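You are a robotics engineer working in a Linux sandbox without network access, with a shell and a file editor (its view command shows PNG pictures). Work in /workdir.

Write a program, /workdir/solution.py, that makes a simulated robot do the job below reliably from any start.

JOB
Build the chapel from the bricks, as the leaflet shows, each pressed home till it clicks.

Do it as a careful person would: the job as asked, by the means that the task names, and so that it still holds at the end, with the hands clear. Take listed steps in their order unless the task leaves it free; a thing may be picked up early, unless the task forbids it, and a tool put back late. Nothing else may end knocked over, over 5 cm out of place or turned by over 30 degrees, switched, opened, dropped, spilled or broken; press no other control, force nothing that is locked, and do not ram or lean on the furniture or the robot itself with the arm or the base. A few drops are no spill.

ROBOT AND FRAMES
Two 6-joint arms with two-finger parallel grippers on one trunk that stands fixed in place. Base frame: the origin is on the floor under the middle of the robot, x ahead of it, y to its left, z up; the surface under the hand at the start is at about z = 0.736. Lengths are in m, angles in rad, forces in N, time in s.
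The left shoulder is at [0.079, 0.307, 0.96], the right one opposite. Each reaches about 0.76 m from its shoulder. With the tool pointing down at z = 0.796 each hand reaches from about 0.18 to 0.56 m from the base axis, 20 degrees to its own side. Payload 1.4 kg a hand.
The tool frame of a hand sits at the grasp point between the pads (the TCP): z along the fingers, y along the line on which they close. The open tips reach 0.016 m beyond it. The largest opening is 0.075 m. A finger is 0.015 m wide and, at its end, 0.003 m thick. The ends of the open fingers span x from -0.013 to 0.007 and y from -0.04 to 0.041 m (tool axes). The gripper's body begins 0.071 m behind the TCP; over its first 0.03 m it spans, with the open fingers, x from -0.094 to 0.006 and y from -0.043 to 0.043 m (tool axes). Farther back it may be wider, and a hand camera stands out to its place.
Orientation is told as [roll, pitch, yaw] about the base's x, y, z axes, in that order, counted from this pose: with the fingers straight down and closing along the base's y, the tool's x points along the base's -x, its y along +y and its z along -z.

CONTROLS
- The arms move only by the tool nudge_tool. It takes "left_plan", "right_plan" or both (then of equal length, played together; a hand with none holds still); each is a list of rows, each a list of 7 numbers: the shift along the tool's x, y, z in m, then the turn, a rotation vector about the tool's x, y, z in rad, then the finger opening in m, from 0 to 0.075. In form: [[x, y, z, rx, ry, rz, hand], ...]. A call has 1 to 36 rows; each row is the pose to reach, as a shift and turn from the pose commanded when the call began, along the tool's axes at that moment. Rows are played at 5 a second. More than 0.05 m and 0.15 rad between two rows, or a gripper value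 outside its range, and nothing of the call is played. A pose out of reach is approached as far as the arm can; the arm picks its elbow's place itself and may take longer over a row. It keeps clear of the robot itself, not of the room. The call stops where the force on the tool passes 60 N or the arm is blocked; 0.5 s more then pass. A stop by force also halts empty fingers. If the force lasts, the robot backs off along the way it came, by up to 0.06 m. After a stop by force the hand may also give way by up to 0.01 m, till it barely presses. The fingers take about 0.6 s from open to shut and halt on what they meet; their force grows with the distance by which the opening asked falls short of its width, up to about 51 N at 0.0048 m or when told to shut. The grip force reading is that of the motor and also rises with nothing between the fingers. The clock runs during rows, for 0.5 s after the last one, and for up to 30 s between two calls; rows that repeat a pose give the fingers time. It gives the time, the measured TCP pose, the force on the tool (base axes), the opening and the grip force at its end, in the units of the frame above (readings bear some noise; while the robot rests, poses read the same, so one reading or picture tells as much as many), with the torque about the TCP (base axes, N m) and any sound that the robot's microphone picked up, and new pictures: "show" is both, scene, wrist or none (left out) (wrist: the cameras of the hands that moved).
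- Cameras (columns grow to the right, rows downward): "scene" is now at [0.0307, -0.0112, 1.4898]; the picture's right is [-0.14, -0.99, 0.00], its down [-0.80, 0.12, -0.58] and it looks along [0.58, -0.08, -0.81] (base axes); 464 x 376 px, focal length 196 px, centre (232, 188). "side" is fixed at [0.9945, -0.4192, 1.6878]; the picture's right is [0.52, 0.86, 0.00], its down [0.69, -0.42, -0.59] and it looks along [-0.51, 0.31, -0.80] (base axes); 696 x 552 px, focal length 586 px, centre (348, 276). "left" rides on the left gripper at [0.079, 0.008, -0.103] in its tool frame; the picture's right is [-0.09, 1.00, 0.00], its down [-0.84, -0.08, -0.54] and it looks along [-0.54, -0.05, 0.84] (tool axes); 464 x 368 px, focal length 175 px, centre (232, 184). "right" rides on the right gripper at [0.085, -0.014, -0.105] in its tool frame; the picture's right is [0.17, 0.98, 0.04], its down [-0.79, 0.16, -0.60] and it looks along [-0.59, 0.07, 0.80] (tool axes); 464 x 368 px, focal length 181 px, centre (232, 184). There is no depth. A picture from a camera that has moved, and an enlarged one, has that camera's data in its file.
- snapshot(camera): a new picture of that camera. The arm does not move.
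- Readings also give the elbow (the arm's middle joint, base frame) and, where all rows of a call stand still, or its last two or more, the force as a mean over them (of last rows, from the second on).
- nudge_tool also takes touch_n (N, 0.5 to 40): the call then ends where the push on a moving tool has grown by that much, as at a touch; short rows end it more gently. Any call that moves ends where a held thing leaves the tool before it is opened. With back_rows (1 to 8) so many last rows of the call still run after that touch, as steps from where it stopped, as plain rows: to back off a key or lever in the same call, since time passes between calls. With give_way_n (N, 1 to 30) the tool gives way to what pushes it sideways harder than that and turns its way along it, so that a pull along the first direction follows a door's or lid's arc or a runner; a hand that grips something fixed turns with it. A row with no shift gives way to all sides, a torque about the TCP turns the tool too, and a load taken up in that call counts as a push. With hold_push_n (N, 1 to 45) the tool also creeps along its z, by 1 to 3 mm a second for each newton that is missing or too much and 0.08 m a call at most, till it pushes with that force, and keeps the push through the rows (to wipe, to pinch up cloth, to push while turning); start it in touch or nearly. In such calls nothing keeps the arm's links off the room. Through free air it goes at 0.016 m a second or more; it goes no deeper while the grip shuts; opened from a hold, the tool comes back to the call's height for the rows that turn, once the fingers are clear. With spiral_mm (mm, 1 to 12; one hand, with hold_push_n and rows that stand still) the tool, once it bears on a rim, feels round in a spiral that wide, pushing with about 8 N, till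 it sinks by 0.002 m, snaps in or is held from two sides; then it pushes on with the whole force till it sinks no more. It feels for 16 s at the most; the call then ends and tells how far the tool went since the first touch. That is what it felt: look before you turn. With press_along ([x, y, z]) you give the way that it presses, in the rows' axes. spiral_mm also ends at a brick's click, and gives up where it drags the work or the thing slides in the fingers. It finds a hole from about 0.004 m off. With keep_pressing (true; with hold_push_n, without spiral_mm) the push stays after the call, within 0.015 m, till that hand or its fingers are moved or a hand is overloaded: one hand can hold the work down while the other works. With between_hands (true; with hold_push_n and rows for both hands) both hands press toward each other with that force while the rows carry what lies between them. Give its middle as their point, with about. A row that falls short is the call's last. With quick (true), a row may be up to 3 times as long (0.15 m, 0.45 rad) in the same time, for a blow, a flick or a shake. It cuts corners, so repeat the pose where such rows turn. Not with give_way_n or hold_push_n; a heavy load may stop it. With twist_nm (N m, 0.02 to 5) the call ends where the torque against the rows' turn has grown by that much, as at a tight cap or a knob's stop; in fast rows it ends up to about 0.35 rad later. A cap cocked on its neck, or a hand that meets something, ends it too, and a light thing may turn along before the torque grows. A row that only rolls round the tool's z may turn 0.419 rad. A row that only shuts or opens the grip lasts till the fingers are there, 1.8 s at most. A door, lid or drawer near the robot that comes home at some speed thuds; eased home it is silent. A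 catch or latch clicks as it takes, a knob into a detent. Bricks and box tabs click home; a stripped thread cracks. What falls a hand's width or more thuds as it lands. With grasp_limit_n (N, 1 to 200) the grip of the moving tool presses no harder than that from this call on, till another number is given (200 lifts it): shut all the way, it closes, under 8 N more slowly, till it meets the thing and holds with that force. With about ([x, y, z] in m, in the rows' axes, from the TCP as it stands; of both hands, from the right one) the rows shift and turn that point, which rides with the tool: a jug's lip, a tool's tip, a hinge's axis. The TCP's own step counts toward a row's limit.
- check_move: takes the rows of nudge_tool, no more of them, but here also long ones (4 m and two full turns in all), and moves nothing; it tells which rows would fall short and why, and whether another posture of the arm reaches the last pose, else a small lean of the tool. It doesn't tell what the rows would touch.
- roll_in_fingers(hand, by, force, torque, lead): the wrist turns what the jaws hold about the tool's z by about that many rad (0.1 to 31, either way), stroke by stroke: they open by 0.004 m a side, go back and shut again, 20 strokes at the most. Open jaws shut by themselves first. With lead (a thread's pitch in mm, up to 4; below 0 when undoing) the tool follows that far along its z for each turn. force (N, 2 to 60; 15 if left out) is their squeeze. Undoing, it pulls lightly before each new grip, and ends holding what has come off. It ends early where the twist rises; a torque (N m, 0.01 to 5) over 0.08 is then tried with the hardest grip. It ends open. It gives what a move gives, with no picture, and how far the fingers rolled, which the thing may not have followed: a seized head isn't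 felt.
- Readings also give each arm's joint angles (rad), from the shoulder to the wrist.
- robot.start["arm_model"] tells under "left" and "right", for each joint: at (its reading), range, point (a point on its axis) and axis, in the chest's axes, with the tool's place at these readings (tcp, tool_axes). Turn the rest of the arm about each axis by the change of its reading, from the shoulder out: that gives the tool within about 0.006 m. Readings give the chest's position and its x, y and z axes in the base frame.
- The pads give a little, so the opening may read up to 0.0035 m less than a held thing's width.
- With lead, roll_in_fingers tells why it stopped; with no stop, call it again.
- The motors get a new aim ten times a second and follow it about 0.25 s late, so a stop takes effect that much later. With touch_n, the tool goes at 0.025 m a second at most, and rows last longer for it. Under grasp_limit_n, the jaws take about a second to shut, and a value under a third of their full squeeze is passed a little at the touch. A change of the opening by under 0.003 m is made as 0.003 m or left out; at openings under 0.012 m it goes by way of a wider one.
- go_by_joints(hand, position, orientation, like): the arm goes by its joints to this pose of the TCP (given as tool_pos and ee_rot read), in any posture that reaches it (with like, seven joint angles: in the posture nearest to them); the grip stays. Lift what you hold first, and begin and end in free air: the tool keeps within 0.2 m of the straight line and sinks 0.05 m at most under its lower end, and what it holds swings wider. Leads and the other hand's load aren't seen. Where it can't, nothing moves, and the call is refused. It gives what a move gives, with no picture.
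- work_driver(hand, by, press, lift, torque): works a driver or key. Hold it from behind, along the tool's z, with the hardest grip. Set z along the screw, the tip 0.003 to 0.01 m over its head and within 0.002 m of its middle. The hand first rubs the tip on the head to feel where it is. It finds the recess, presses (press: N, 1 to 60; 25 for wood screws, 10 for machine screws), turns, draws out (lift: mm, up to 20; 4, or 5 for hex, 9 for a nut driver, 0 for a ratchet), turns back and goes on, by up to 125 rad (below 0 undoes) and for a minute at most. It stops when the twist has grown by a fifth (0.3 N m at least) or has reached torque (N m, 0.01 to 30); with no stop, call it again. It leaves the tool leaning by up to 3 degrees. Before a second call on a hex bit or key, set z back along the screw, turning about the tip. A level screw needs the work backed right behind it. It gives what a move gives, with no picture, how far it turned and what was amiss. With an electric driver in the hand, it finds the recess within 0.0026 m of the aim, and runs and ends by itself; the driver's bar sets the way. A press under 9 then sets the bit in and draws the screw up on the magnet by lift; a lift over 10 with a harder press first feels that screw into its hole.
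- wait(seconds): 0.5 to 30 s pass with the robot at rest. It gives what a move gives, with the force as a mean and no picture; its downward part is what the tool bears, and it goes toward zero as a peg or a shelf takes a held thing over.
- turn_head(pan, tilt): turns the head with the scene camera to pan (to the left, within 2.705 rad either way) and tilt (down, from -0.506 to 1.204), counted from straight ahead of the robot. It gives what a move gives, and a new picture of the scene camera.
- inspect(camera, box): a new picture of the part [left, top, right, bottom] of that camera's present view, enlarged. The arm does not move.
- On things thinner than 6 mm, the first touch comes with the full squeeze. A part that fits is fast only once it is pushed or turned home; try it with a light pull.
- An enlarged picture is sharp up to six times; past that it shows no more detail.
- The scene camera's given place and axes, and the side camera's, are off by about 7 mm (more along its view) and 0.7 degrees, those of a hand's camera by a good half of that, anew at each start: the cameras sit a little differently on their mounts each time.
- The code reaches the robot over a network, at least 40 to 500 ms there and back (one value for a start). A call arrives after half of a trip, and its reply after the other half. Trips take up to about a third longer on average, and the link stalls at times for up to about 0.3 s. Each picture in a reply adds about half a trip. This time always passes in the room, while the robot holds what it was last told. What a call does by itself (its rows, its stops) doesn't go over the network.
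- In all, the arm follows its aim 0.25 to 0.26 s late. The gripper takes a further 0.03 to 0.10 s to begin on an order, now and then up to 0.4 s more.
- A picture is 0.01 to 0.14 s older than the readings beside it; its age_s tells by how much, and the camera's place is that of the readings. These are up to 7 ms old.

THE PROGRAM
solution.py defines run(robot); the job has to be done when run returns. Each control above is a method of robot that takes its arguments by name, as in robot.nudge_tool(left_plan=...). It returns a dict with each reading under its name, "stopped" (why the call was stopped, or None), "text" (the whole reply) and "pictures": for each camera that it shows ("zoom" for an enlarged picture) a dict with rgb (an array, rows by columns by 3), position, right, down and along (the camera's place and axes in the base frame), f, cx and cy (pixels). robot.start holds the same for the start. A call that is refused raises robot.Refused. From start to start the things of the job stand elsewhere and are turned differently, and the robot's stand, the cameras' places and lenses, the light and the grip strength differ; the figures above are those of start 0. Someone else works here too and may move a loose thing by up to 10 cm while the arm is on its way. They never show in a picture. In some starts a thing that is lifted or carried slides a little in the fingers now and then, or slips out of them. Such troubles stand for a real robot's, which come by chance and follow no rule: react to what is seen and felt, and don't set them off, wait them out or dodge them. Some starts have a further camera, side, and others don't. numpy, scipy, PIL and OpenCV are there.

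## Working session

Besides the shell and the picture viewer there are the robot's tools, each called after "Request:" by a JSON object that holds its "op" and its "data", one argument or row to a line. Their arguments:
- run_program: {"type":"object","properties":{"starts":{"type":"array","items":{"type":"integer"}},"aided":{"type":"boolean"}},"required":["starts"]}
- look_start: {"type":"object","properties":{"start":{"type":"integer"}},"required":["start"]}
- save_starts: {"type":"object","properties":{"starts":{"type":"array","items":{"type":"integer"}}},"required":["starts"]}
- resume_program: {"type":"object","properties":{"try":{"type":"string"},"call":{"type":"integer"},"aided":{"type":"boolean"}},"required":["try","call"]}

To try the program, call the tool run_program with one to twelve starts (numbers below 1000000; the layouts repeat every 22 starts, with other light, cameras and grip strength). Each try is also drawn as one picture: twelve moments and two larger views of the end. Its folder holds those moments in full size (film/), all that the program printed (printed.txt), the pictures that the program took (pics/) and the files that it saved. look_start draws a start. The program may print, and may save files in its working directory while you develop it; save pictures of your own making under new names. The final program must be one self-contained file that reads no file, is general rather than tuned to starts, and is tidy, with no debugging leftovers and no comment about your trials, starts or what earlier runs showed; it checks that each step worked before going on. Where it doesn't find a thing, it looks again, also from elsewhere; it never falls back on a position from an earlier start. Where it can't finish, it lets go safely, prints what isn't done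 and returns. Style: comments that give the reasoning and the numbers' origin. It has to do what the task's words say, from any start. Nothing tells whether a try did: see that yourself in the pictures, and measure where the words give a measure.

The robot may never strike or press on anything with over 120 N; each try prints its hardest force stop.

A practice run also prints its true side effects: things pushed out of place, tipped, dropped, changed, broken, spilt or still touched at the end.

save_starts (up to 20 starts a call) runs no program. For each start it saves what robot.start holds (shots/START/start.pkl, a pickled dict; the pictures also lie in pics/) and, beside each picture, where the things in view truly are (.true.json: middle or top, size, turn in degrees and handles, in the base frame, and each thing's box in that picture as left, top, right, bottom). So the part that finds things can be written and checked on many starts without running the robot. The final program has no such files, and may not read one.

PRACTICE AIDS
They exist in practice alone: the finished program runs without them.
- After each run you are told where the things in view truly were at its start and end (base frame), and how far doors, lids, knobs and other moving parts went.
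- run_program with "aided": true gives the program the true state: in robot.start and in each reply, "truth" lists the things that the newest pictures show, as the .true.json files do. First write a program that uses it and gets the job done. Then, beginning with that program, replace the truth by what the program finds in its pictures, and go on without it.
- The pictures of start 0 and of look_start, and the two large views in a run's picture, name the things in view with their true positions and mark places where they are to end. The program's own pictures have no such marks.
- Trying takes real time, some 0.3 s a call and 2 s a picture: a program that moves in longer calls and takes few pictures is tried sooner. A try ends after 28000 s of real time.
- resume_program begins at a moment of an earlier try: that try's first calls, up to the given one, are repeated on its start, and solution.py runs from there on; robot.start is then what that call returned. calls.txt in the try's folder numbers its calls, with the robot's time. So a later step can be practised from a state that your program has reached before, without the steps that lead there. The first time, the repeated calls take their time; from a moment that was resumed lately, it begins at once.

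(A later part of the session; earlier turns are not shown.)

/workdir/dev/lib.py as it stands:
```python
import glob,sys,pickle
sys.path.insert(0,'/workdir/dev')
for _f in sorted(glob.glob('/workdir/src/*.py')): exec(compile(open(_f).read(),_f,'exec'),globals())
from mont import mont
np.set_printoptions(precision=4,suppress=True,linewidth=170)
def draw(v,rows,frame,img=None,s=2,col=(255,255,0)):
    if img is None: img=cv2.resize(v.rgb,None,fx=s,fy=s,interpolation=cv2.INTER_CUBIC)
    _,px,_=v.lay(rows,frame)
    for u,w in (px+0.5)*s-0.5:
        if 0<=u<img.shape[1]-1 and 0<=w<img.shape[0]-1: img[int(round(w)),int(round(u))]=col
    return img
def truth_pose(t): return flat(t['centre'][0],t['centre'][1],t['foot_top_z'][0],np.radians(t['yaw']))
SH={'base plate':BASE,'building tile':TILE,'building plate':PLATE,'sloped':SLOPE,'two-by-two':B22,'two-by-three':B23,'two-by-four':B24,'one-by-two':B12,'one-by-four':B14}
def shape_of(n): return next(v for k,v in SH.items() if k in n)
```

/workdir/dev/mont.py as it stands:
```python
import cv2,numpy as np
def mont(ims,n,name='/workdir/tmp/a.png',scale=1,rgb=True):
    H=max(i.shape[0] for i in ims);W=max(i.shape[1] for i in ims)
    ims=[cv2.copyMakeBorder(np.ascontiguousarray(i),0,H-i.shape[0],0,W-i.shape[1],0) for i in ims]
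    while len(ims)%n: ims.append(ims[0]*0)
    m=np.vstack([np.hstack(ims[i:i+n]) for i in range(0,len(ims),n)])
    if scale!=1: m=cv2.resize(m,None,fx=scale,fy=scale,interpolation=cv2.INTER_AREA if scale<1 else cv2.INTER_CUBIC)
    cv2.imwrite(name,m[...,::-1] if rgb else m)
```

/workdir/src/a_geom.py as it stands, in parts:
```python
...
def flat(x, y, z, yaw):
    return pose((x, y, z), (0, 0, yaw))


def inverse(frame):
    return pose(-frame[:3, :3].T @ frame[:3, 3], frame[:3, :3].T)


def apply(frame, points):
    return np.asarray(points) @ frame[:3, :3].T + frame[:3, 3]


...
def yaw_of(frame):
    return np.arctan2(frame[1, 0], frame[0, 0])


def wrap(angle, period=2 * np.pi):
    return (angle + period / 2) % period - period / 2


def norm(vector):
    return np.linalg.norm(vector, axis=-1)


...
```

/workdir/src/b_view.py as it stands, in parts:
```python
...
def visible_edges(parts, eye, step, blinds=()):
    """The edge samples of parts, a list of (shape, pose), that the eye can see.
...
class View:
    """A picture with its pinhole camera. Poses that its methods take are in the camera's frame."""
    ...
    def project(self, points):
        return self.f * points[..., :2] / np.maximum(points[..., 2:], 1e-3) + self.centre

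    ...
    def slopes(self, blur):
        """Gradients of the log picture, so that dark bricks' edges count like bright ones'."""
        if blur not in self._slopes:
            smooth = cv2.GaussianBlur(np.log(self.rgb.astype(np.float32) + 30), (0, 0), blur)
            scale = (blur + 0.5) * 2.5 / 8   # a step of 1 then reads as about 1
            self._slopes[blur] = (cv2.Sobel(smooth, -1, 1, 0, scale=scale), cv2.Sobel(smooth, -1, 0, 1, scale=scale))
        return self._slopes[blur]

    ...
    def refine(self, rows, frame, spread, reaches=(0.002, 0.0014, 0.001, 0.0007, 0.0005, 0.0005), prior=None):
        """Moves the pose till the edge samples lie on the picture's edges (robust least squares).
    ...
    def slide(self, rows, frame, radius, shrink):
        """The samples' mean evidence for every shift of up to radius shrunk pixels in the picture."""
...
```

Request:
{"op": "run_program", "data": {
  "starts": [9,10,15],
  "aided": true
}}

```text
start 9: the program ran to its end; ended at 318 s after 259 calls; force stops 0; side effects: none; picture: runs/007_start9/film.png
truly, at the start (base frame, m): green base plate middle [0.348, -0.049, 0.738], turned -143.0 degrees; beige two-by-two building tile middle [0.487, -0.59, 0.736], turned 22.0 degrees; brown two-by-two brick middle [0.379, -0.338, 0.744], turned -71.0 degrees; grey two-by-three brick middle [0.205, -0.486, 0.744], turned 105.0 degrees; grey two-by-three brick middle [0.515, -0.32, 0.744], turned -63.0 degrees; blue two-by-three brick middle [0.601, -0.212, 0.744], turned 157.0 degrees; brown two-by-two brick middle [0.264, -0.384, 0.744], turned 81.0 degrees; purple two-by-three brick middle [0.463, 0.018, 0.744], turned 2.0 degrees; white two-by-four brick middle [0.34, -0.447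, 0.744], turned 64.0 degrees; white two-by-four brick middle [0.437, -0.123, 0.744], turned 91.0 degrees; red two-by-three sloped brick middle [0.668, 0.009, 0.744], turned -71.0 degrees; white two-by-two brick middle [0.509, 0.308, 0.744], turned -172.0 degrees; red two-by-three sloped brick middle [0.517, -0.166, 0.744], turned -137.0 degrees; light blue two-by-two brick middle [0.57, 0.055, 0.744], turned -92.0 degrees; red two-by-two building plate middle [0.545, -0.512, 0.738], turned 109.0 degrees; yellow one-by-two brick middle [0.362, 0.248, 0.744], turned -18.0 degrees
truly, at the end (base frame, m): green base plate middle [0.348, -0.049, 0.738], turned -143.0 degrees; beige two-by-two building tile middle [0.487, -0.59, 0.736], turned 22.0 degrees; brown two-by-two brick middle [0.379, -0.338, 0.744], turned -71.0 degrees; grey two-by-three brick middle [0.205, -0.486, 0.744], turned 105.0 degrees; grey two-by-three brick middle [0.515, -0.32, 0.744], turned -63.0 degrees; blue two-by-three brick middle [0.601, -0.212, 0.744], turned 157.0 degrees; brown two-by-two brick middle [0.264, -0.384, 0.744], turned 81.0 degrees; purple two-by-three brick middle [0.463, 0.018, 0.744], turned 2.0 degrees; white two-by-four brick middle [0.34, -0.447, 0.744], turned 64.0 degrees; white two-by-four brick middle [0.437, -0.123, 0.744], turned 91.0 degrees; red two-by-three sloped brick middle [0.668, 0.009, 0.744], turned -71.0 degrees; white two-by-two brick middle [0.509, 0.308, 0.744], turned -172.0 degrees; red two-by-three sloped brick middle [0.517, -0.166, 0.744], turned -137.0 degrees; light blue two-by-two brick middle [0.57, 0.055, 0.744], turned -92.0 degrees; red two-by-two building plate middle [0.545, -0.512, 0.738], turned 109.0 degrees; yellow one-by-two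 brick middle [0.362, 0.248, 0.744], turned -18.0 degrees
it found no way there; nothing moved
it found no way there; nothing moved

start 10: the program ran to its end; ended at 265 s after 259 calls; force stops 0; side effects: none; picture: runs/007_start10/film.png
truly, at the start (base frame, m): green base plate middle [0.457, -0.04, 0.746], turned 95.0 degrees; beige two-by-two building tile middle [0.576, -0.09, 0.744], turned -27.0 degrees; brown two-by-two brick middle [0.487, -0.418, 0.753], turned 171.0 degrees; grey two-by-three brick middle [0.559, -0.152, 0.753], turned -11.0 degrees; grey two-by-three brick middle [0.491, 0.201, 0.753], turned -124.0 degrees; blue two-by-three brick middle [0.594, 0.267, 0.753], turned -92.0 degrees; brown two-by-two brick middle [0.36, 0.111, 0.753], turned -10.0 degrees; purple two-by-three brick middle [0.37, -0.174, 0.753], turned -152.0 degrees; white two-by-four brick middle [0.462, 0.283, 0.753], turned -41.0 degrees; white two-by-four brick middle [0.338, 0.012, 0.753], turned 113.0 degrees; red two-by-three sloped brick middle [0.696, -0.13, 0.753], turned 19.0 degrees; white two-by-two brick middle [0.258, 0.186, 0.753], turned -169.0 degrees; red two-by-three sloped brick middle [0.486, -0.342, 0.753], turned 161.0 degrees; light blue two-by-two brick middle [0.4, 0.193, 0.753], turned -169.0 degrees; red two-by-two building plate middle [0.666, -0.223, 0.746], turned 40.0 degrees; yellow one-by-two brick middle [0.307, 0.345, 0.753], turned 13.0 degrees
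truly, at the end (base frame, m): green base plate middle [0.457, -0.04, 0.746], turned 95.0 degrees; beige two-by-two building tile middle [0.576, -0.09, 0.744], turned -27.0 degrees; brown two-by-two brick middle [0.487, -0.418, 0.753], turned 171.0 degrees; grey two-by-three brick middle [0.559, -0.152, 0.753], turned -11.0 degrees; grey two-by-three brick middle [0.491, 0.201, 0.753], turned -124.0 degrees; blue two-by-three brick middle [0.594, 0.267, 0.753], turned -92.0 degrees; brown two-by-two brick middle [0.36, 0.111, 0.753], turned -10.0 degrees; purple two-by-three brick middle [0.37, -0.174, 0.753], turned -152.0 degrees; white two-by-four brick middle [0.462, 0.283, 0.753], turned -41.0 degrees; white two-by-four brick middle [0.338, 0.012, 0.753], turned 113.0 degrees; red two-by-three sloped brick middle [0.696, -0.13, 0.753], turned 19.0 degrees; white two-by-two brick middle [0.258, 0.186, 0.753], turned -169.0 degrees; red two-by-three sloped brick middle [0.486, -0.342, 0.753], turned 161.0 degrees; light blue two-by-two brick middle [0.4, 0.193, 0.753], turned -169.0 degrees; red two-by-two building plate middle [0.666, -0.223, 0.746], turned 40.0 degrees; yellow one-by-two brick middle [0.307, 0.345, 0.753], turned 13.0 degrees
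it found no way there; nothing moved
it found no way there; nothing moved

start 15: the program ran to its end; ended at 241 s after 259 calls; force stops 0; side effects: none; picture: runs/007_start15/film.png
truly, at the start (base frame, m): green base plate middle [0.464, -0.041, 0.737], turned 66.0 degrees; beige two-by-two building tile middle [0.555, -0.111, 0.735], turned -108.0 degrees; brown two-by-two brick middle [0.595, 0.039, 0.743], turned 71.0 degrees; grey two-by-three brick middle [0.313, -0.415, 0.743], turned 46.0 degrees; grey two-by-three brick middle [0.367, -0.256, 0.743], turned -26.0 degrees; blue two-by-three brick middle [0.522, -0.329, 0.743], turned 64.0 degrees; brown two-by-two brick middle [0.305, -0.042, 0.743], turned 112.0 degrees; purple two-by-three brick middle [0.488, -0.184, 0.743], turned -170.0 degrees; white two-by-four brick middle [0.303, 0.308, 0.743], turned -41.0 degrees; white two-by-four brick middle [0.628, -0.024, 0.743], turned -173.0 degrees; red two-by-three sloped brick middle [0.364, -0.341, 0.743], turned 76.0 degrees; white two-by-two brick middle [0.609, 0.217, 0.743], turned -113.0 degrees; red two-by-three sloped brick middle [0.618, -0.219, 0.743], turned -63.0 degrees; light blue two-by-two brick middle [0.467, 0.121, 0.743], turned 77.0 degrees; red two-by-two building plate middle [0.624, -0.138, 0.737], turned -168.0 degrees; yellow one-by-two brick middle [0.543, -0.051, 0.743], turned -116.0 degrees
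truly, at the end (base frame, m): green base plate middle [0.464, -0.041, 0.737], turned 66.0 degrees; beige two-by-two building tile middle [0.555, -0.111, 0.735], turned -108.0 degrees; brown two-by-two brick middle [0.595, 0.039, 0.743], turned 71.0 degrees; grey two-by-three brick middle [0.313, -0.415, 0.743], turned 46.0 degrees; grey two-by-three brick middle [0.367, -0.256, 0.743], turned -26.0 degrees; blue two-by-three brick middle [0.522, -0.329, 0.743], turned 64.0 degrees; brown two-by-two brick middle [0.305, -0.042, 0.743], turned 112.0 degrees; purple two-by-three brick middle [0.488, -0.184, 0.743], turned -170.0 degrees; white two-by-four brick middle [0.303, 0.308, 0.743], turned -41.0 degrees; white two-by-four brick middle [0.628, -0.024, 0.743], turned -173.0 degrees; red two-by-three sloped brick middle [0.364, -0.341, 0.743], turned 76.0 degrees; white two-by-two brick middle [0.609, 0.217, 0.743], turned -113.0 degrees; red two-by-three sloped brick middle [0.618, -0.219, 0.743], turned -63.0 degrees; light blue two-by-two brick middle [0.467, 0.121, 0.743], turned 77.0 degrees; red two-by-two building plate middle [0.624, -0.138, 0.737], turned -168.0 degrees; yellow one-by-two brick middle [0.543, -0.051, 0.743], turned -116.0 degrees
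it found no way there; nothing moved
it found no way there; nothing moved
```

```bash
cd /workdir; cat > src/c_survey.py <<'E'


# ---------------------------------------------------------------- finding pieces on the table

def footprint(shape, frame):
    x, y = shape.half
    return apply(frame, [(-x, -y, 0), (x, -y, 0), (x, y, 0), (-x, y, 0)])[:, :2]


def overlap(one, other):
    return cv2.intersectConvexConvex(np.float32(one * 1000), np.float32(other * 1000))[0] * 1e-6


def on_level(view, camera, pixels, height):
    """Where the rays through these pixels meet the level plane at height."""
    rays = view.ray(pixels) @ camera[:3, :3].T
    return camera[:3, 3] + rays * ((height - camera[2, 3]) / rays[..., 2:])


def mosaic(tiles):
    """Joins enlarged pictures of one camera and focal length into one picture."""
    origin = np.max([(t['cx'], t['cy']) for t in tiles], axis=0)
    shifts = [origin - (t['cx'], t['cy']) for t in tiles]
    size = tuple(int(n) for n in np.max(shifts, axis=0) + tiles[0]['rgb'].shape[1::-1])
    joined = np.zeros((size[1], size[0], 3), np.uint8)
    for tile, (u, v) in zip(tiles, shifts):
        cv2.warpAffine(tile['rgb'], np.float32([[1, 0, u], [0, 1, v]]), size, joined,
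                       cv2.INTER_LINEAR, cv2.BORDER_TRANSPARENT)
    return dict(tiles[0], rgb=joined, cx=origin[0], cy=origin[1])


def cropped(picture, low, high):
    low = np.maximum(low, 0).astype(int)
    return dict(picture, rgb=picture['rgb'][low[1]:int(high[1]), low[0]:int(high[0])],
                cx=picture['cx'] - low[0], cy=picture['cy'] - low[1])


def bare_table(rgb, middle):
    """The table top: the smooth region, free of edges, that covers most of the mask middle."""
    smooth = cv2.GaussianBlur(np.log(rgb.astype(np.float32) + 30), (0, 0), 1.2)
    steep = cv2.magnitude(cv2.Sobel(smooth, -1, 1, 0), cv2.Sobel(smooth, -1, 0, 1)).max(axis=2) * 0.53
    tint = smooth - smooth.mean(axis=2, keepdims=True)
    coloured = np.abs(tint - np.median(tint[middle], axis=0)).max(axis=2) > 0.1
    busy = cv2.morphologyEx(np.uint8((steep > 0.11) | coloured), cv2.MORPH_CLOSE, np.ones((5, 5), np.uint8))
    _, labels = cv2.connectedComponents(1 - busy, connectivity=4)
    votes = np.bincount(labels[middle])
    votes[0] = 0
    return labels == votes.argmax()


def edge_headings(view, camera, mask, height):
    """The likeliest headings, modulo a quarter turn, of the straight level edges within mask."""
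    gx, gy = view.slopes(1.4)
    channel = (gx ** 2 + gy ** 2).argmax(axis=2)[..., None]
    gx, gy = (np.take_along_axis(g, channel, 2)[..., 0][mask] for g in (gx, gy))
    pixels = np.argwhere(mask)[:, ::-1].astype(float)
    strength = np.hypot(gx, gy) + 1e-9
    run = (on_level(view, camera, pixels + np.column_stack([-gy, gx]) / strength[:, None], height)
           - on_level(view, camera, pixels, height))
    degrees = np.degrees(np.arctan2(run[:, 1], run[:, 0])).round().astype(int) % 90
    votes = np.bincount(degrees, np.minimum(strength, 0.5) ** 2, 90)
    votes = sum(np.roll(votes, k) * (4 - abs(k)) for k in range(-3, 4))
    headings = []
    for _ in range(3):
        peak = int(votes.argmax())
        headings.append(np.radians(peak))
        votes[np.arange(peak - 7, peak + 8) % 90] = 0
    return headings


def face_colours(view, shape, frame):
    """Log colours of a fitted shape: over all of it, of its darker part, and of the ground about it."""
    mask = np.zeros(view.rgb.shape[:2], np.uint8)
    cv2.fillConvexPoly(mask, cv2.convexHull(np.int32(view.project(apply(frame, shape.corners)).round())), 1)
    unit = max(1, round(0.001 * view.f / frame[2, 3]))
    inner = cv2.erode(mask, np.ones((2 * unit + 1,) * 2, np.uint8)) > 0
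    around = cv2.dilate(mask, np.ones((40 * unit + 1,) * 2, np.uint8)) > cv2.dilate(mask, np.ones((16 * unit + 1,) * 2, np.uint8))
    if inner.sum() < 10 or around.sum() < 10:
        return np.zeros(3)
    colours = np.log(view.rgb[inner] + 12.0)
    # Glare bleaches the top, so the colour is read from the darker part.
    order = np.argsort(colours.mean(axis=1))
    darker = colours[order[len(order) // 10:len(order) // 2]].mean(axis=0)
    return darker - np.median(np.log(view.rgb[around] + 12.0), axis=0)


class Sighting:
    """A shape found in a picture: its pose in the room, how well it fits and its colour."""

    def __init__(self, shape, frame, quality, worth):
        self.shape, self.frame, self.quality, self.worth = shape, frame, quality, worth
        self.colour = np.zeros(3)
        self.name = None


def fit_lying(view, camera, shape, frame, spread):
    to_camera = inverse(camera)
    rows = visible_edges([(shape, np.eye(4))], apply(inverse(frame), camera[:3, 3]), 0.0015)
    seen = view.refine(rows, to_camera @ frame, spread, reaches=(0.0025, 0.0018, 0.0014, 0.0012))
    evidence, inside = view.evidence(rows, seen)
    quality = np.average(evidence * inside, weights=rows[:, 7])
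    # A part of a brick fits a smaller shape as well as the whole fits its own, but is worth less.
    return Sighting(shape, camera @ seen, quality, (quality - 0.42) * rows[:, 7].sum())


def search_patch(view, camera, mask, shapes, table, radius):
    """Tries each shape near the middle of mask, along the headings of the edges there."""
    to_camera = inverse(camera)
    pixel = np.argwhere(mask).mean(axis=0)[::-1]
    middle = on_level(view, camera, pixel, table + 0.012)
    trials = []
    for heading in edge_headings(view, camera, mask, table + 0.012):
        for shape in shapes:
            for yaw in heading + np.arange(0, shape.period - 0.1, np.pi / 2):
                frame = flat(middle[0], middle[1], table, yaw)
                rows = visible_edges([(shape, np.eye(4))], apply(inverse(frame), camera[:3, 3]), 0.003)
                scores = view.slide(rows, to_camera @ frame, radius, 1)
                shift = np.array(np.unravel_index(scores.argmax(), scores.shape))[::-1] - radius
                frame[:3, 3] = on_level(view, camera, view.project(apply(to_camera, frame[:3, 3])) + shift, table)
                trials.append(((scores.max() - 0.3) * len(rows), shape, frame))
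    trials.sort(key=lambda trial: -trial[0])
    spread = (0.003, 0.003, 0.004, 0.005, 0.005, 0.1)
    return [fit_lying(view, camera, shape, frame, spread) for worth, shape, frame in trials[:4] if worth > 0]


def find_pieces(picture, camera, table):
    """All shapes that stand on the table in a scene picture, and the mask of bare table."""
    whole = View(picture)
    middle = np.zeros(whole.rgb.shape[:2], np.uint8)
    corners = apply(inverse(camera), [(x, y, table) for x, y in ((0.3, -0.3), (0.6, -0.3), (0.6, 0.3), (0.3, 0.3))])
    cv2.fillConvexPoly(middle, np.int32(whole.project(corners)), 1)
    bare = bare_table(whole.rgb, middle > 0)
    top = cv2.fillConvexPoly(np.zeros_like(middle), cv2.convexHull(cv2.findNonZero(np.uint8(bare))), 1)
    near = cv2.dilate(np.uint8(bare), np.ones((45, 45), np.uint8))
    things = cv2.morphologyEx(top * ~bare, cv2.MORPH_OPEN, np.ones((7, 7), np.uint8))
    red, green, blue = np.moveaxis(whole.rgb.astype(np.int16), 2, 0)
    greens = things * (green > 1.2 * red + 8) * (green > 1.15 * blue + 8)
    greens = cv2.morphologyEx(greens, cv2.MORPH_CLOSE, np.ones((9, 9), np.uint8))
    found = []
    for mask, shapes, least in ((greens, (BASE,), 2500), (things * near, SMALL_SHAPES, 120)):
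        for sighting in found:   # the base plate needs no second search for bricks
            outline = whole.project(apply(inverse(camera) @ sighting.frame, sighting.shape.corners))
            cv2.fillConvexPoly(mask, cv2.convexHull(np.int32(outline)), 0)
            mask = cv2.morphologyEx(mask, cv2.MORPH_OPEN, np.ones((7, 7), np.uint8))
        count, labels, stats, _ = cv2.connectedComponentsWithStats(mask)
        trials = []
        for label in range(1, count):
            if stats[label, 4] < least:
                continue
            pixels = np.argwhere(labels == label)[:, ::-1]
            # A blob too big for one brick may be several that touch: search it cell by cell.
            cell = 400 if shapes[0] is BASE else 110 if stats[label, 4] < 4500 and stats[label, 2:4].max() < 110 else 45
            cells = (pixels - pixels.min(axis=0)) // cell @ (1, 1000)
            for key in np.unique(cells):
                part = pixels[cells == key]
                if len(part) < least:
                    continue
                low = np.maximum(part.min(axis=0) - 70, 0)
                view = View(cropped(picture, low, part.max(axis=0) + 70))
                patch = np.zeros(view.rgb.shape[:2], np.uint8)
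                patch[part[:, 1] - low[1], part[:, 0] - low[0]] = 1
                patch = cv2.dilate(patch, np.ones((5, 5), np.uint8)) > 0
                for sighting in search_patch(view, camera, patch, shapes, table, 26):
                    if sighting.quality > 0.55:
                        sighting.colour = face_colours(view, sighting.shape, inverse(camera) @ sighting.frame)
                        trials.append(sighting)
        for sighting in sorted(trials, key=lambda s: -s.worth):
            ground = footprint(sighting.shape, sighting.frame)
            if all(overlap(ground, footprint(s.shape, s.frame)) < 1e-4 for s in found):
                found.append(sighting)
    return found, bare
E
cat > tmp/t2.py <<'E'
import sys; sys.path.insert(0,'dev')
from lib import *
import time
ims=[]; out={}
for d in sorted(glob.glob('runs/00[67]*')):
    log=pickle.load(open(d+'/log.pkl','rb')); TR=log[0][2]['truth']
    z=[r['pictures']['zoom'] for n,k,r in log if n=='inspect'][:8]
    pic=mosaic(z); v=View(pic); t0=time.time()
    found,bare=find_pieces(pic,v.frame,0.741)
    print(d,len(found),'%.1f'%(time.time()-t0),'minq',np.sort([s.quality for s in found])[:3], 'dz',np.median([s.frame[2,3] for s in found])-TR[0]['foot_top_z'][0])
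    for t in TR:
        s=min(found,key=lambda s:norm(s.frame[:2,3]-t['centre'][:2]))
        e=s.frame[:2,3]-t['centre'][:2]; s.name=t['name']
        dy=np.degrees(wrap(yaw_of(s.frame)-np.radians(t['yaw']),min(np.pi,s.shape.period)))
        if norm(e)>0.035 or s.shape is not shape_of(t['name']) or abs(dy)>4: print('   BAD',t['name'],s.shape.name,e,dy,s.quality)
    print('   rest',[(s.shape.name,round(s.quality,2)) for s in found if s.name is None])
    img=v.rgb.copy(); img[~bare]=img[~bare]//2+np.uint8([60,0,60])
    for s in found: draw(v,visible_edges([(s.shape,s.frame)],v.frame[:3,3],0.001),inverse(v.frame),img,1)
    ims.append(img); out[d]=[(s.name,s.shape.name,s.frame,s.colour) for s in found]
pickle.dump(out,open('tmp/found.pkl','wb'))
mont(ims[:6],2,scale=0.5)
E
python3 tmp/t2.py
```

```text
runs/006_start1 29 4.2 minq [0.5687 0.5791 0.6046] dz 0.0023004827369506042
   rest [('2x4 brick', np.float64(0.87)), ('1x4 brick', np.float64(0.9)), ('2x2 brick', np.float64(0.82)), ('1x2 brick', np.float64(0.93)), ('1x2 brick', np.float64(0.89)), ('2x3 sloped brick', np.float64(0.65)), ('2x3 sloped brick', np.float64(0.64)), ('2x3 sloped brick', np.float64(0.65)), ('2x2 tile', np.float64(0.8)), ('2x2 tile', np.float64(0.63)), ('2x2 tile', np.float64(0.6)), ('2x2 tile', np.float64(0.58)), ('2x2 tile', np.float64(0.57))]
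runs/006_start11 27 5.0 minq [0.5755 0.5815 0.6118] dz -0.00892170196586084
   rest [('2x4 brick', np.float64(0.84)), ('1x4 brick', np.float64(0.88)), ('2x2 brick', np.float64(0.81)), ('1x2 brick', np.float64(0.88)), ('1x2 brick', np.float64(0.87)), ('2x3 sloped brick', np.float64(0.65)), ('2x3 sloped brick', np.float64(0.63)), ('2x3 sloped brick', np.float64(0.61)), ('2x2 tile', np.float64(0.76)), ('1x2 brick', np.float64(0.58)), ('2x2 tile', np.float64(0.58))]
runs/006_start13 28 5.2 minq [0.566  0.6201 0.6272] dz -0.0011759563965260122
   BAD red two-by-two building plate 2x2 tile [-0.0075  0.008 ] -0.21705533676297722 0.9631802335312152
   rest [('2x4 brick', np.float64(0.87)), ('1x4 brick', np.float64(0.92)), ('2x2 brick', np.float64(0.86)), ('1x2 brick', np.float64(0.87)), ('1x2 brick', np.float64(0.85)), ('2x3 sloped brick', np.float64(0.64)), ('2x3 sloped brick', np.float64(0.62)), ('2x3 sloped brick', np.float64(0.63)), ('2x2 tile', np.float64(0.77)), ('2x2 tile', np.float64(0.67)), ('2x2 tile', np.float64(0.64)), ('2x2 tile', np.float64(0.57))]
runs/006_start16 27 4.4 minq [0.5561 0.5938 0.6351] dz -0.004584682413740326
   BAD brown two-by-two brick 2x3 sloped brick [0.0254 0.0006] -3.559968635143725 0.8105416949670545
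   rest [('2x4 brick', np.float64(0.91)), ('1x4 brick', np.float64(0.89)), ('2x2 brick', np.float64(0.85)), ('1x2 brick', np.float64(0.85)), ('1x2 brick', np.float64(0.84)), ('2x3 sloped brick', np.float64(0.64)), ('2x2 tile', np.float64(0.81)), ('2x3 sloped brick', np.float64(0.64)), ('2x3 sloped brick', np.float64(0.59)), ('2x2 tile', np.float64(0.65)), ('2x2 tile', np.float64(0.56))]
runs/006_start3 27 5.0 minq [0.5574 0.5862 0.6139] dz 0.00823726797942359
   rest [('2x4 brick', np.float64(0.89)), ('1x4 brick', np.float64(0.85)), ('2x2 brick', np.float64(0.77)), ('1x2 brick', np.float64(0.87)), ('1x2 brick', np.float64(0.83)), ('2x3 sloped brick', np.float64(0.65)), ('2x3 sloped brick', np.float64(0.62)), ('2x2 tile', np.float64(0.79)), ('2x3 sloped brick', np.float64(0.59)), ('2x2 tile', np.float64(0.61)), ('2x2 tile', np.float64(0.56))]
runs/006_start4 31 4.0 minq [0.581  0.5845 0.5901] dz 0.004915133800004301
   rest [('2x4 brick', np.float64(0.92)), ('1x4 brick', np.float64(0.92)), ('2x2 brick', np.float64(0.91)), ('1x2 brick', np.float64(0.93)), ('1x2 brick', np.float64(0.86)), ('2x3 sloped brick', np.float64(0.7)), ('2x3 sloped brick', np.float64(0.67)), ('2x3 sloped brick', np.float64(0.65)), ('2x3 sloped brick', np.float64(0.6)), ('2x2 tile', np.float64(0.71)), ('2x2 tile', np.float64(0.66)), ('1x2 brick', np.float64(0.58)), ('2x2 tile', np.float64(0.65)), ('2x2 tile', np.float64(0.59)), ('2x2 tile', np.float64(0.58))]
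runs/006_start6 31 6.4 minq [0.5507 0.5921 0.6114] dz -0.0028178306439690104
   rest [('2x4 brick', np.float64(0.88)), ('1x4 brick', np.float64(0.9)), ('2x2 brick', np.float64(0.85)), ('1x2 brick', np.float64(0.97)), ('1x2 brick', np.float64(0.86)), ('2x2 tile', np.float64(0.85)), ('2x3 sloped brick', np.float64(0.64)), ('2x3 sloped brick', np.float64(0.62)), ('2x2 tile', np.float64(0.76)), ('1x4 brick', np.float64(0.55)), ('2x2 tile', np.float64(0.71)), ('2x2 tile', np.float64(0.63)), ('2x2 tile', np.float64(0.62)), ('2x2 tile', np.float64(0.61)), ('2x2 tile', np.float64(0.59))]
runs/006_start8 28 4.1 minq [0.5527 0.6273 0.6373] dz -0.00014642683257992672
   rest [('2x4 brick', np.float64(0.83)), ('1x4 brick', np.float64(0.89)), ('2x2 brick', np.float64(0.82)), ('1x2 brick', np.float64(0.87)), ('1x2 brick', np.float64(0.87)), ('2x3 sloped brick', np.float64(0.67)), ('2x3 sloped brick', np.float64(0.64)), ('2x2 tile', np.float64(0.82)), ('2x2 tile', np.float64(0.79)), ('2x2 tile', np.float64(0.66)), ('2x2 tile', np.float64(0.63)), ('1x2 brick', np.float64(0.55))]
runs/007_start10 29 5.6 minq [0.5562 0.5562 0.5599] dz -0.0010736077296804591
   rest [('2x4 brick', np.float64(0.87)), ('1x4 brick', np.float64(0.89)), ('2x2 brick', np.float64(0.86)), ('1x2 brick', np.float64(0.9)), ('1x2 brick', np.float64(0.91)), ('2x3 sloped brick', np.float64(0.64)), ('2x3 sloped brick', np.float64(0.62)), ('2x3 sloped brick', np.float64(0.61)), ('2x2 tile', np.float64(0.72)), ('1x2 brick', np.float64(0.56)), ('2x2 tile', np.float64(0.56)), ('2x2 tile', np.float64(0.56)), ('2x2 tile', np.float64(0.56))]
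runs/007_start15 26 6.0 minq [0.5954 0.6019 0.6132] dz 0.007777590122275413
   rest [('2x4 brick', np.float64(0.84)), ('1x4 brick', np.float64(0.9)), ('2x2 brick', np.float64(0.85)), ('1x2 brick', np.float64(0.89)), ('1x2 brick', np.float64(0.87)), ('2x3 sloped brick', np.float64(0.62)), ('2x3 sloped brick', np.float64(0.6)), ('2x2 tile', np.float64(0.69)), ('2x2 tile', np.float64(0.61)), ('2x2 tile', np.float64(0.6))]
runs/007_start9 30 5.4 minq [0.5762 0.5815 0.6027] dz 0.00689190155430619
   BAD green base plate base plate [-0.0288 -0.0247] 0.06542328055559807 0.7136326032916328
   rest [('2x4 brick', np.float64(0.84)), ('1x4 brick', np.float64(0.91)), ('2x2 brick', np.float64(0.84)), ('1x2 brick', np.float64(0.89)), ('1x2 brick', np.float64(0.88)), ('2x3 sloped brick', np.float64(0.61)), ('2x2 tile', np.float64(0.75)), ('2x3 sloped brick', np.float64(0.6)), ('2x2 tile', np.float64(0.74)), ('2x2 tile', np.float64(0.65)), ('2x2 tile', np.float64(0.65)), ('2x2 tile', np.float64(0.63)), ('2x2 tile', np.float64(0.58)), ('2x2 tile', np.float64(0.58))]
```

View /workdir/tmp/a.png

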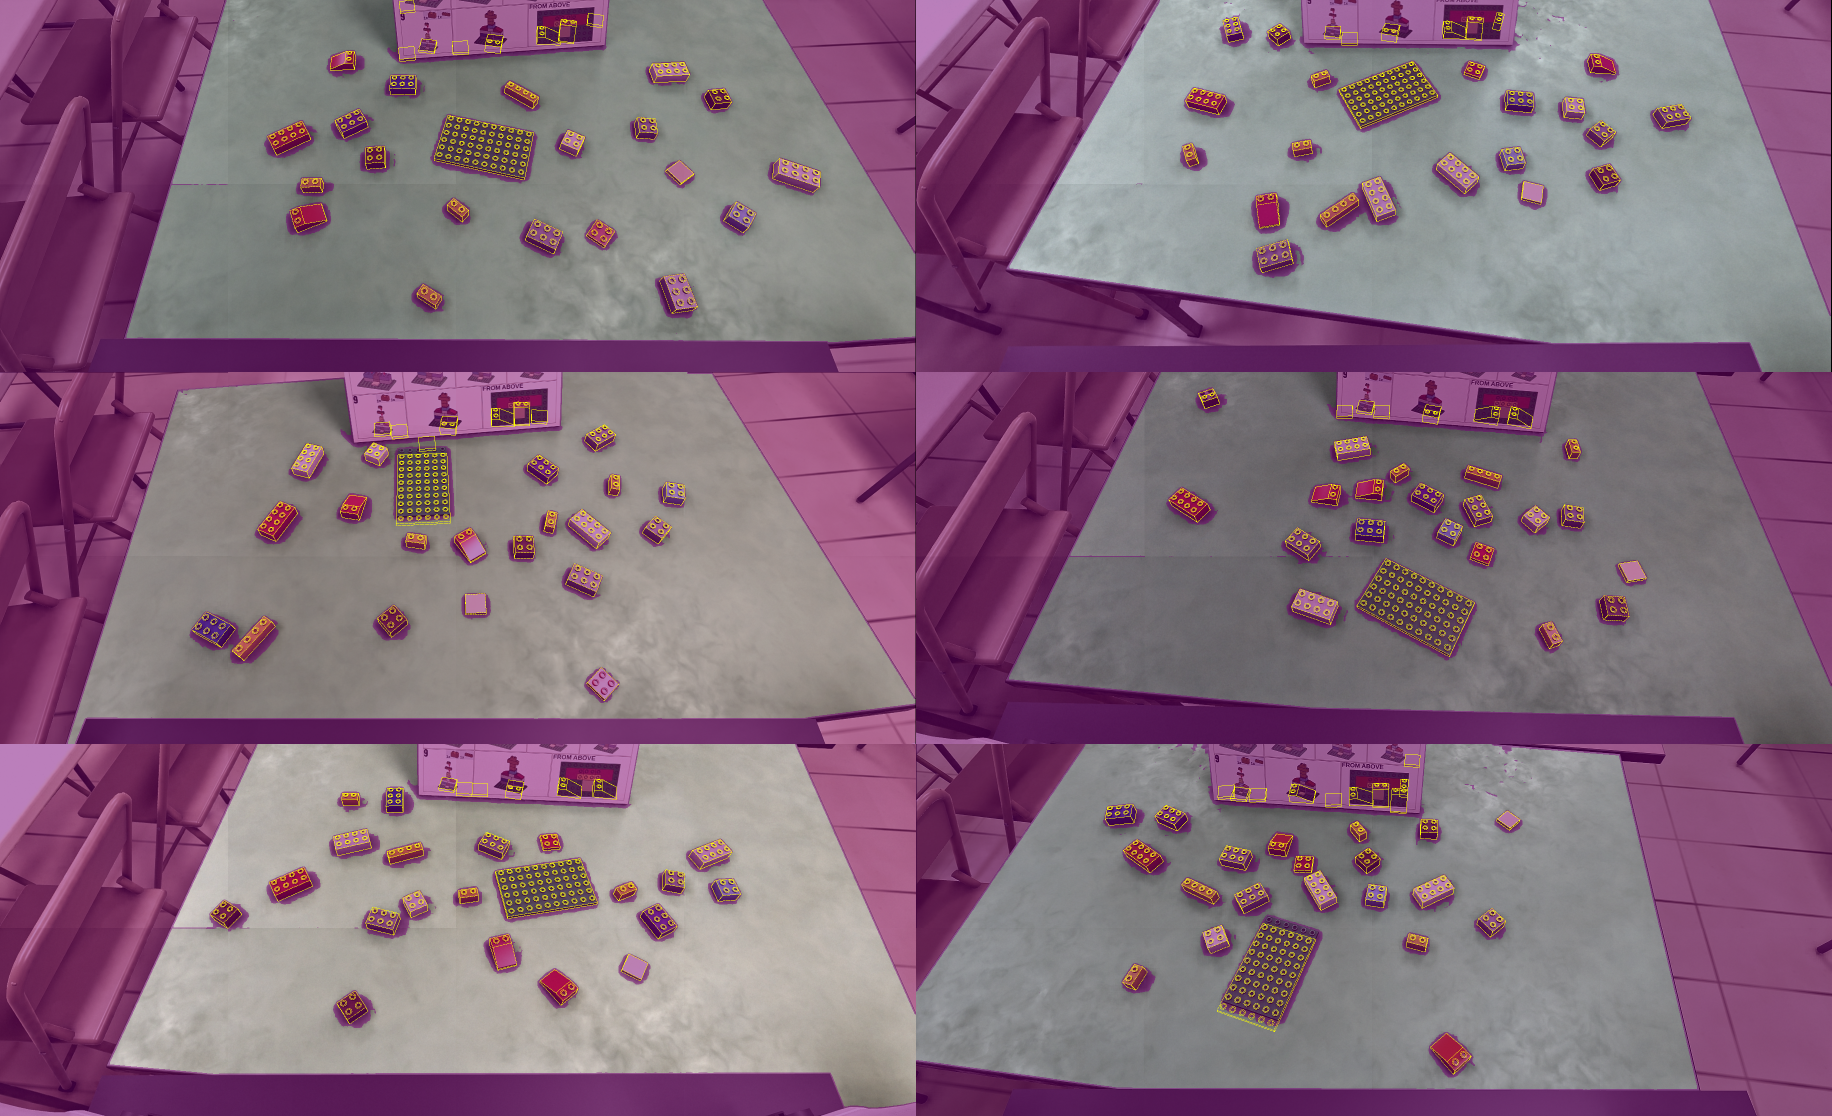

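```bash
cd /workdir; cat > tmp/t3.py <<'E'
import sys; sys.path.insert(0,'dev')
from lib import *
import collections
out=pickle.load(open('tmp/found.pkl','rb'))
C=collections.defaultdict(list)
for d,f in out.items():
    for i,(n,s,F,c) in enumerate(f):
        if n is None:
            if i>21 or s not in('2x4 brick','2x2 brick','1x4 brick'): continue
            n='spare '+s
        C[n].append([c.mean(),c[0]-c[1],c[2]-c[1]])
np.set_printoptions(precision=2)
for n,v in C.items():
    v=np.array(v); print(n.ljust(34),len(v),'med',np.median(v,0),'min',v.min(0),'max',v.max(0))
E
python3 tmp/t3.py
```

```text
green base plate                   11 med [-0.95 -1.09 -0.85] min [-1.14 -1.39 -1.01] max [-0.62 -0.86 -0.56]
spare 2x4 brick                    11 med [-1.34  1.62  0.18] min [-1.7   1.27 -0.63] max [-0.99  2.14  0.61]
purple two-by-three brick          11 med [-1.23  0.52  0.98] min [-1.6   0.32  0.77] max [-0.77  0.66  1.18]
grey two-by-three brick            22 med [-0.61  0.01  0.01] min [-0.92 -0.01 -0.03] max [-0.34  0.06  0.03]
blue two-by-three brick            11 med [-1.34 -0.55  0.98] min [-1.63 -0.77  0.73] max [-1.07 -0.12  1.09]
white two-by-four brick            22 med [ 0.18  0.04 -0.05] min [-0.26 -0.   -0.08] max [ 0.53  0.07 -0.  ]
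spare 1x4 brick                    11 med [-0.92  0.49 -1.12] min [-1.18  0.33 -1.44] max [-0.27  0.58 -0.76]
brown two-by-two brick             22 med [-1.57  0.48 -0.21] min [-1.9   0.26 -0.42] max [-0.78  0.67 -0.04]
red two-by-three sloped brick      22 med [-1.03  1.52  0.09] min [-1.43  0.75 -1.39] max [-0.17  1.99  0.61]
light blue two-by-two brick        11 med [-0.36 -0.4   0.22] min [-0.76 -0.49  0.14] max [-0.03 -0.32  0.29]
spare 2x2 brick                    11 med [-0.87  0.01  0.01] min [-1.07 -0.02 -0.03] max [-0.76  0.05  0.04]
white two-by-two brick             11 med [ 0.04  0.04 -0.05] min [-0.24  0.02 -0.08] max [ 0.29  0.06 -0.01]
yellow one-by-two brick            11 med [-0.88  0.5  -1.13] min [-1.25  0.35 -1.42] max [-0.61  0.6  -0.73]
red two-by-two building plate      11 med [-1.15  1.72 -0.08] min [-1.37  0.23 -0.68] max [0.14 2.2  0.7 ]
beige two-by-two building tile     11 med [ 0.39  0.05 -0.23] min [ 0.22 -0.03 -0.36] max [ 0.5   0.1  -0.03]
```

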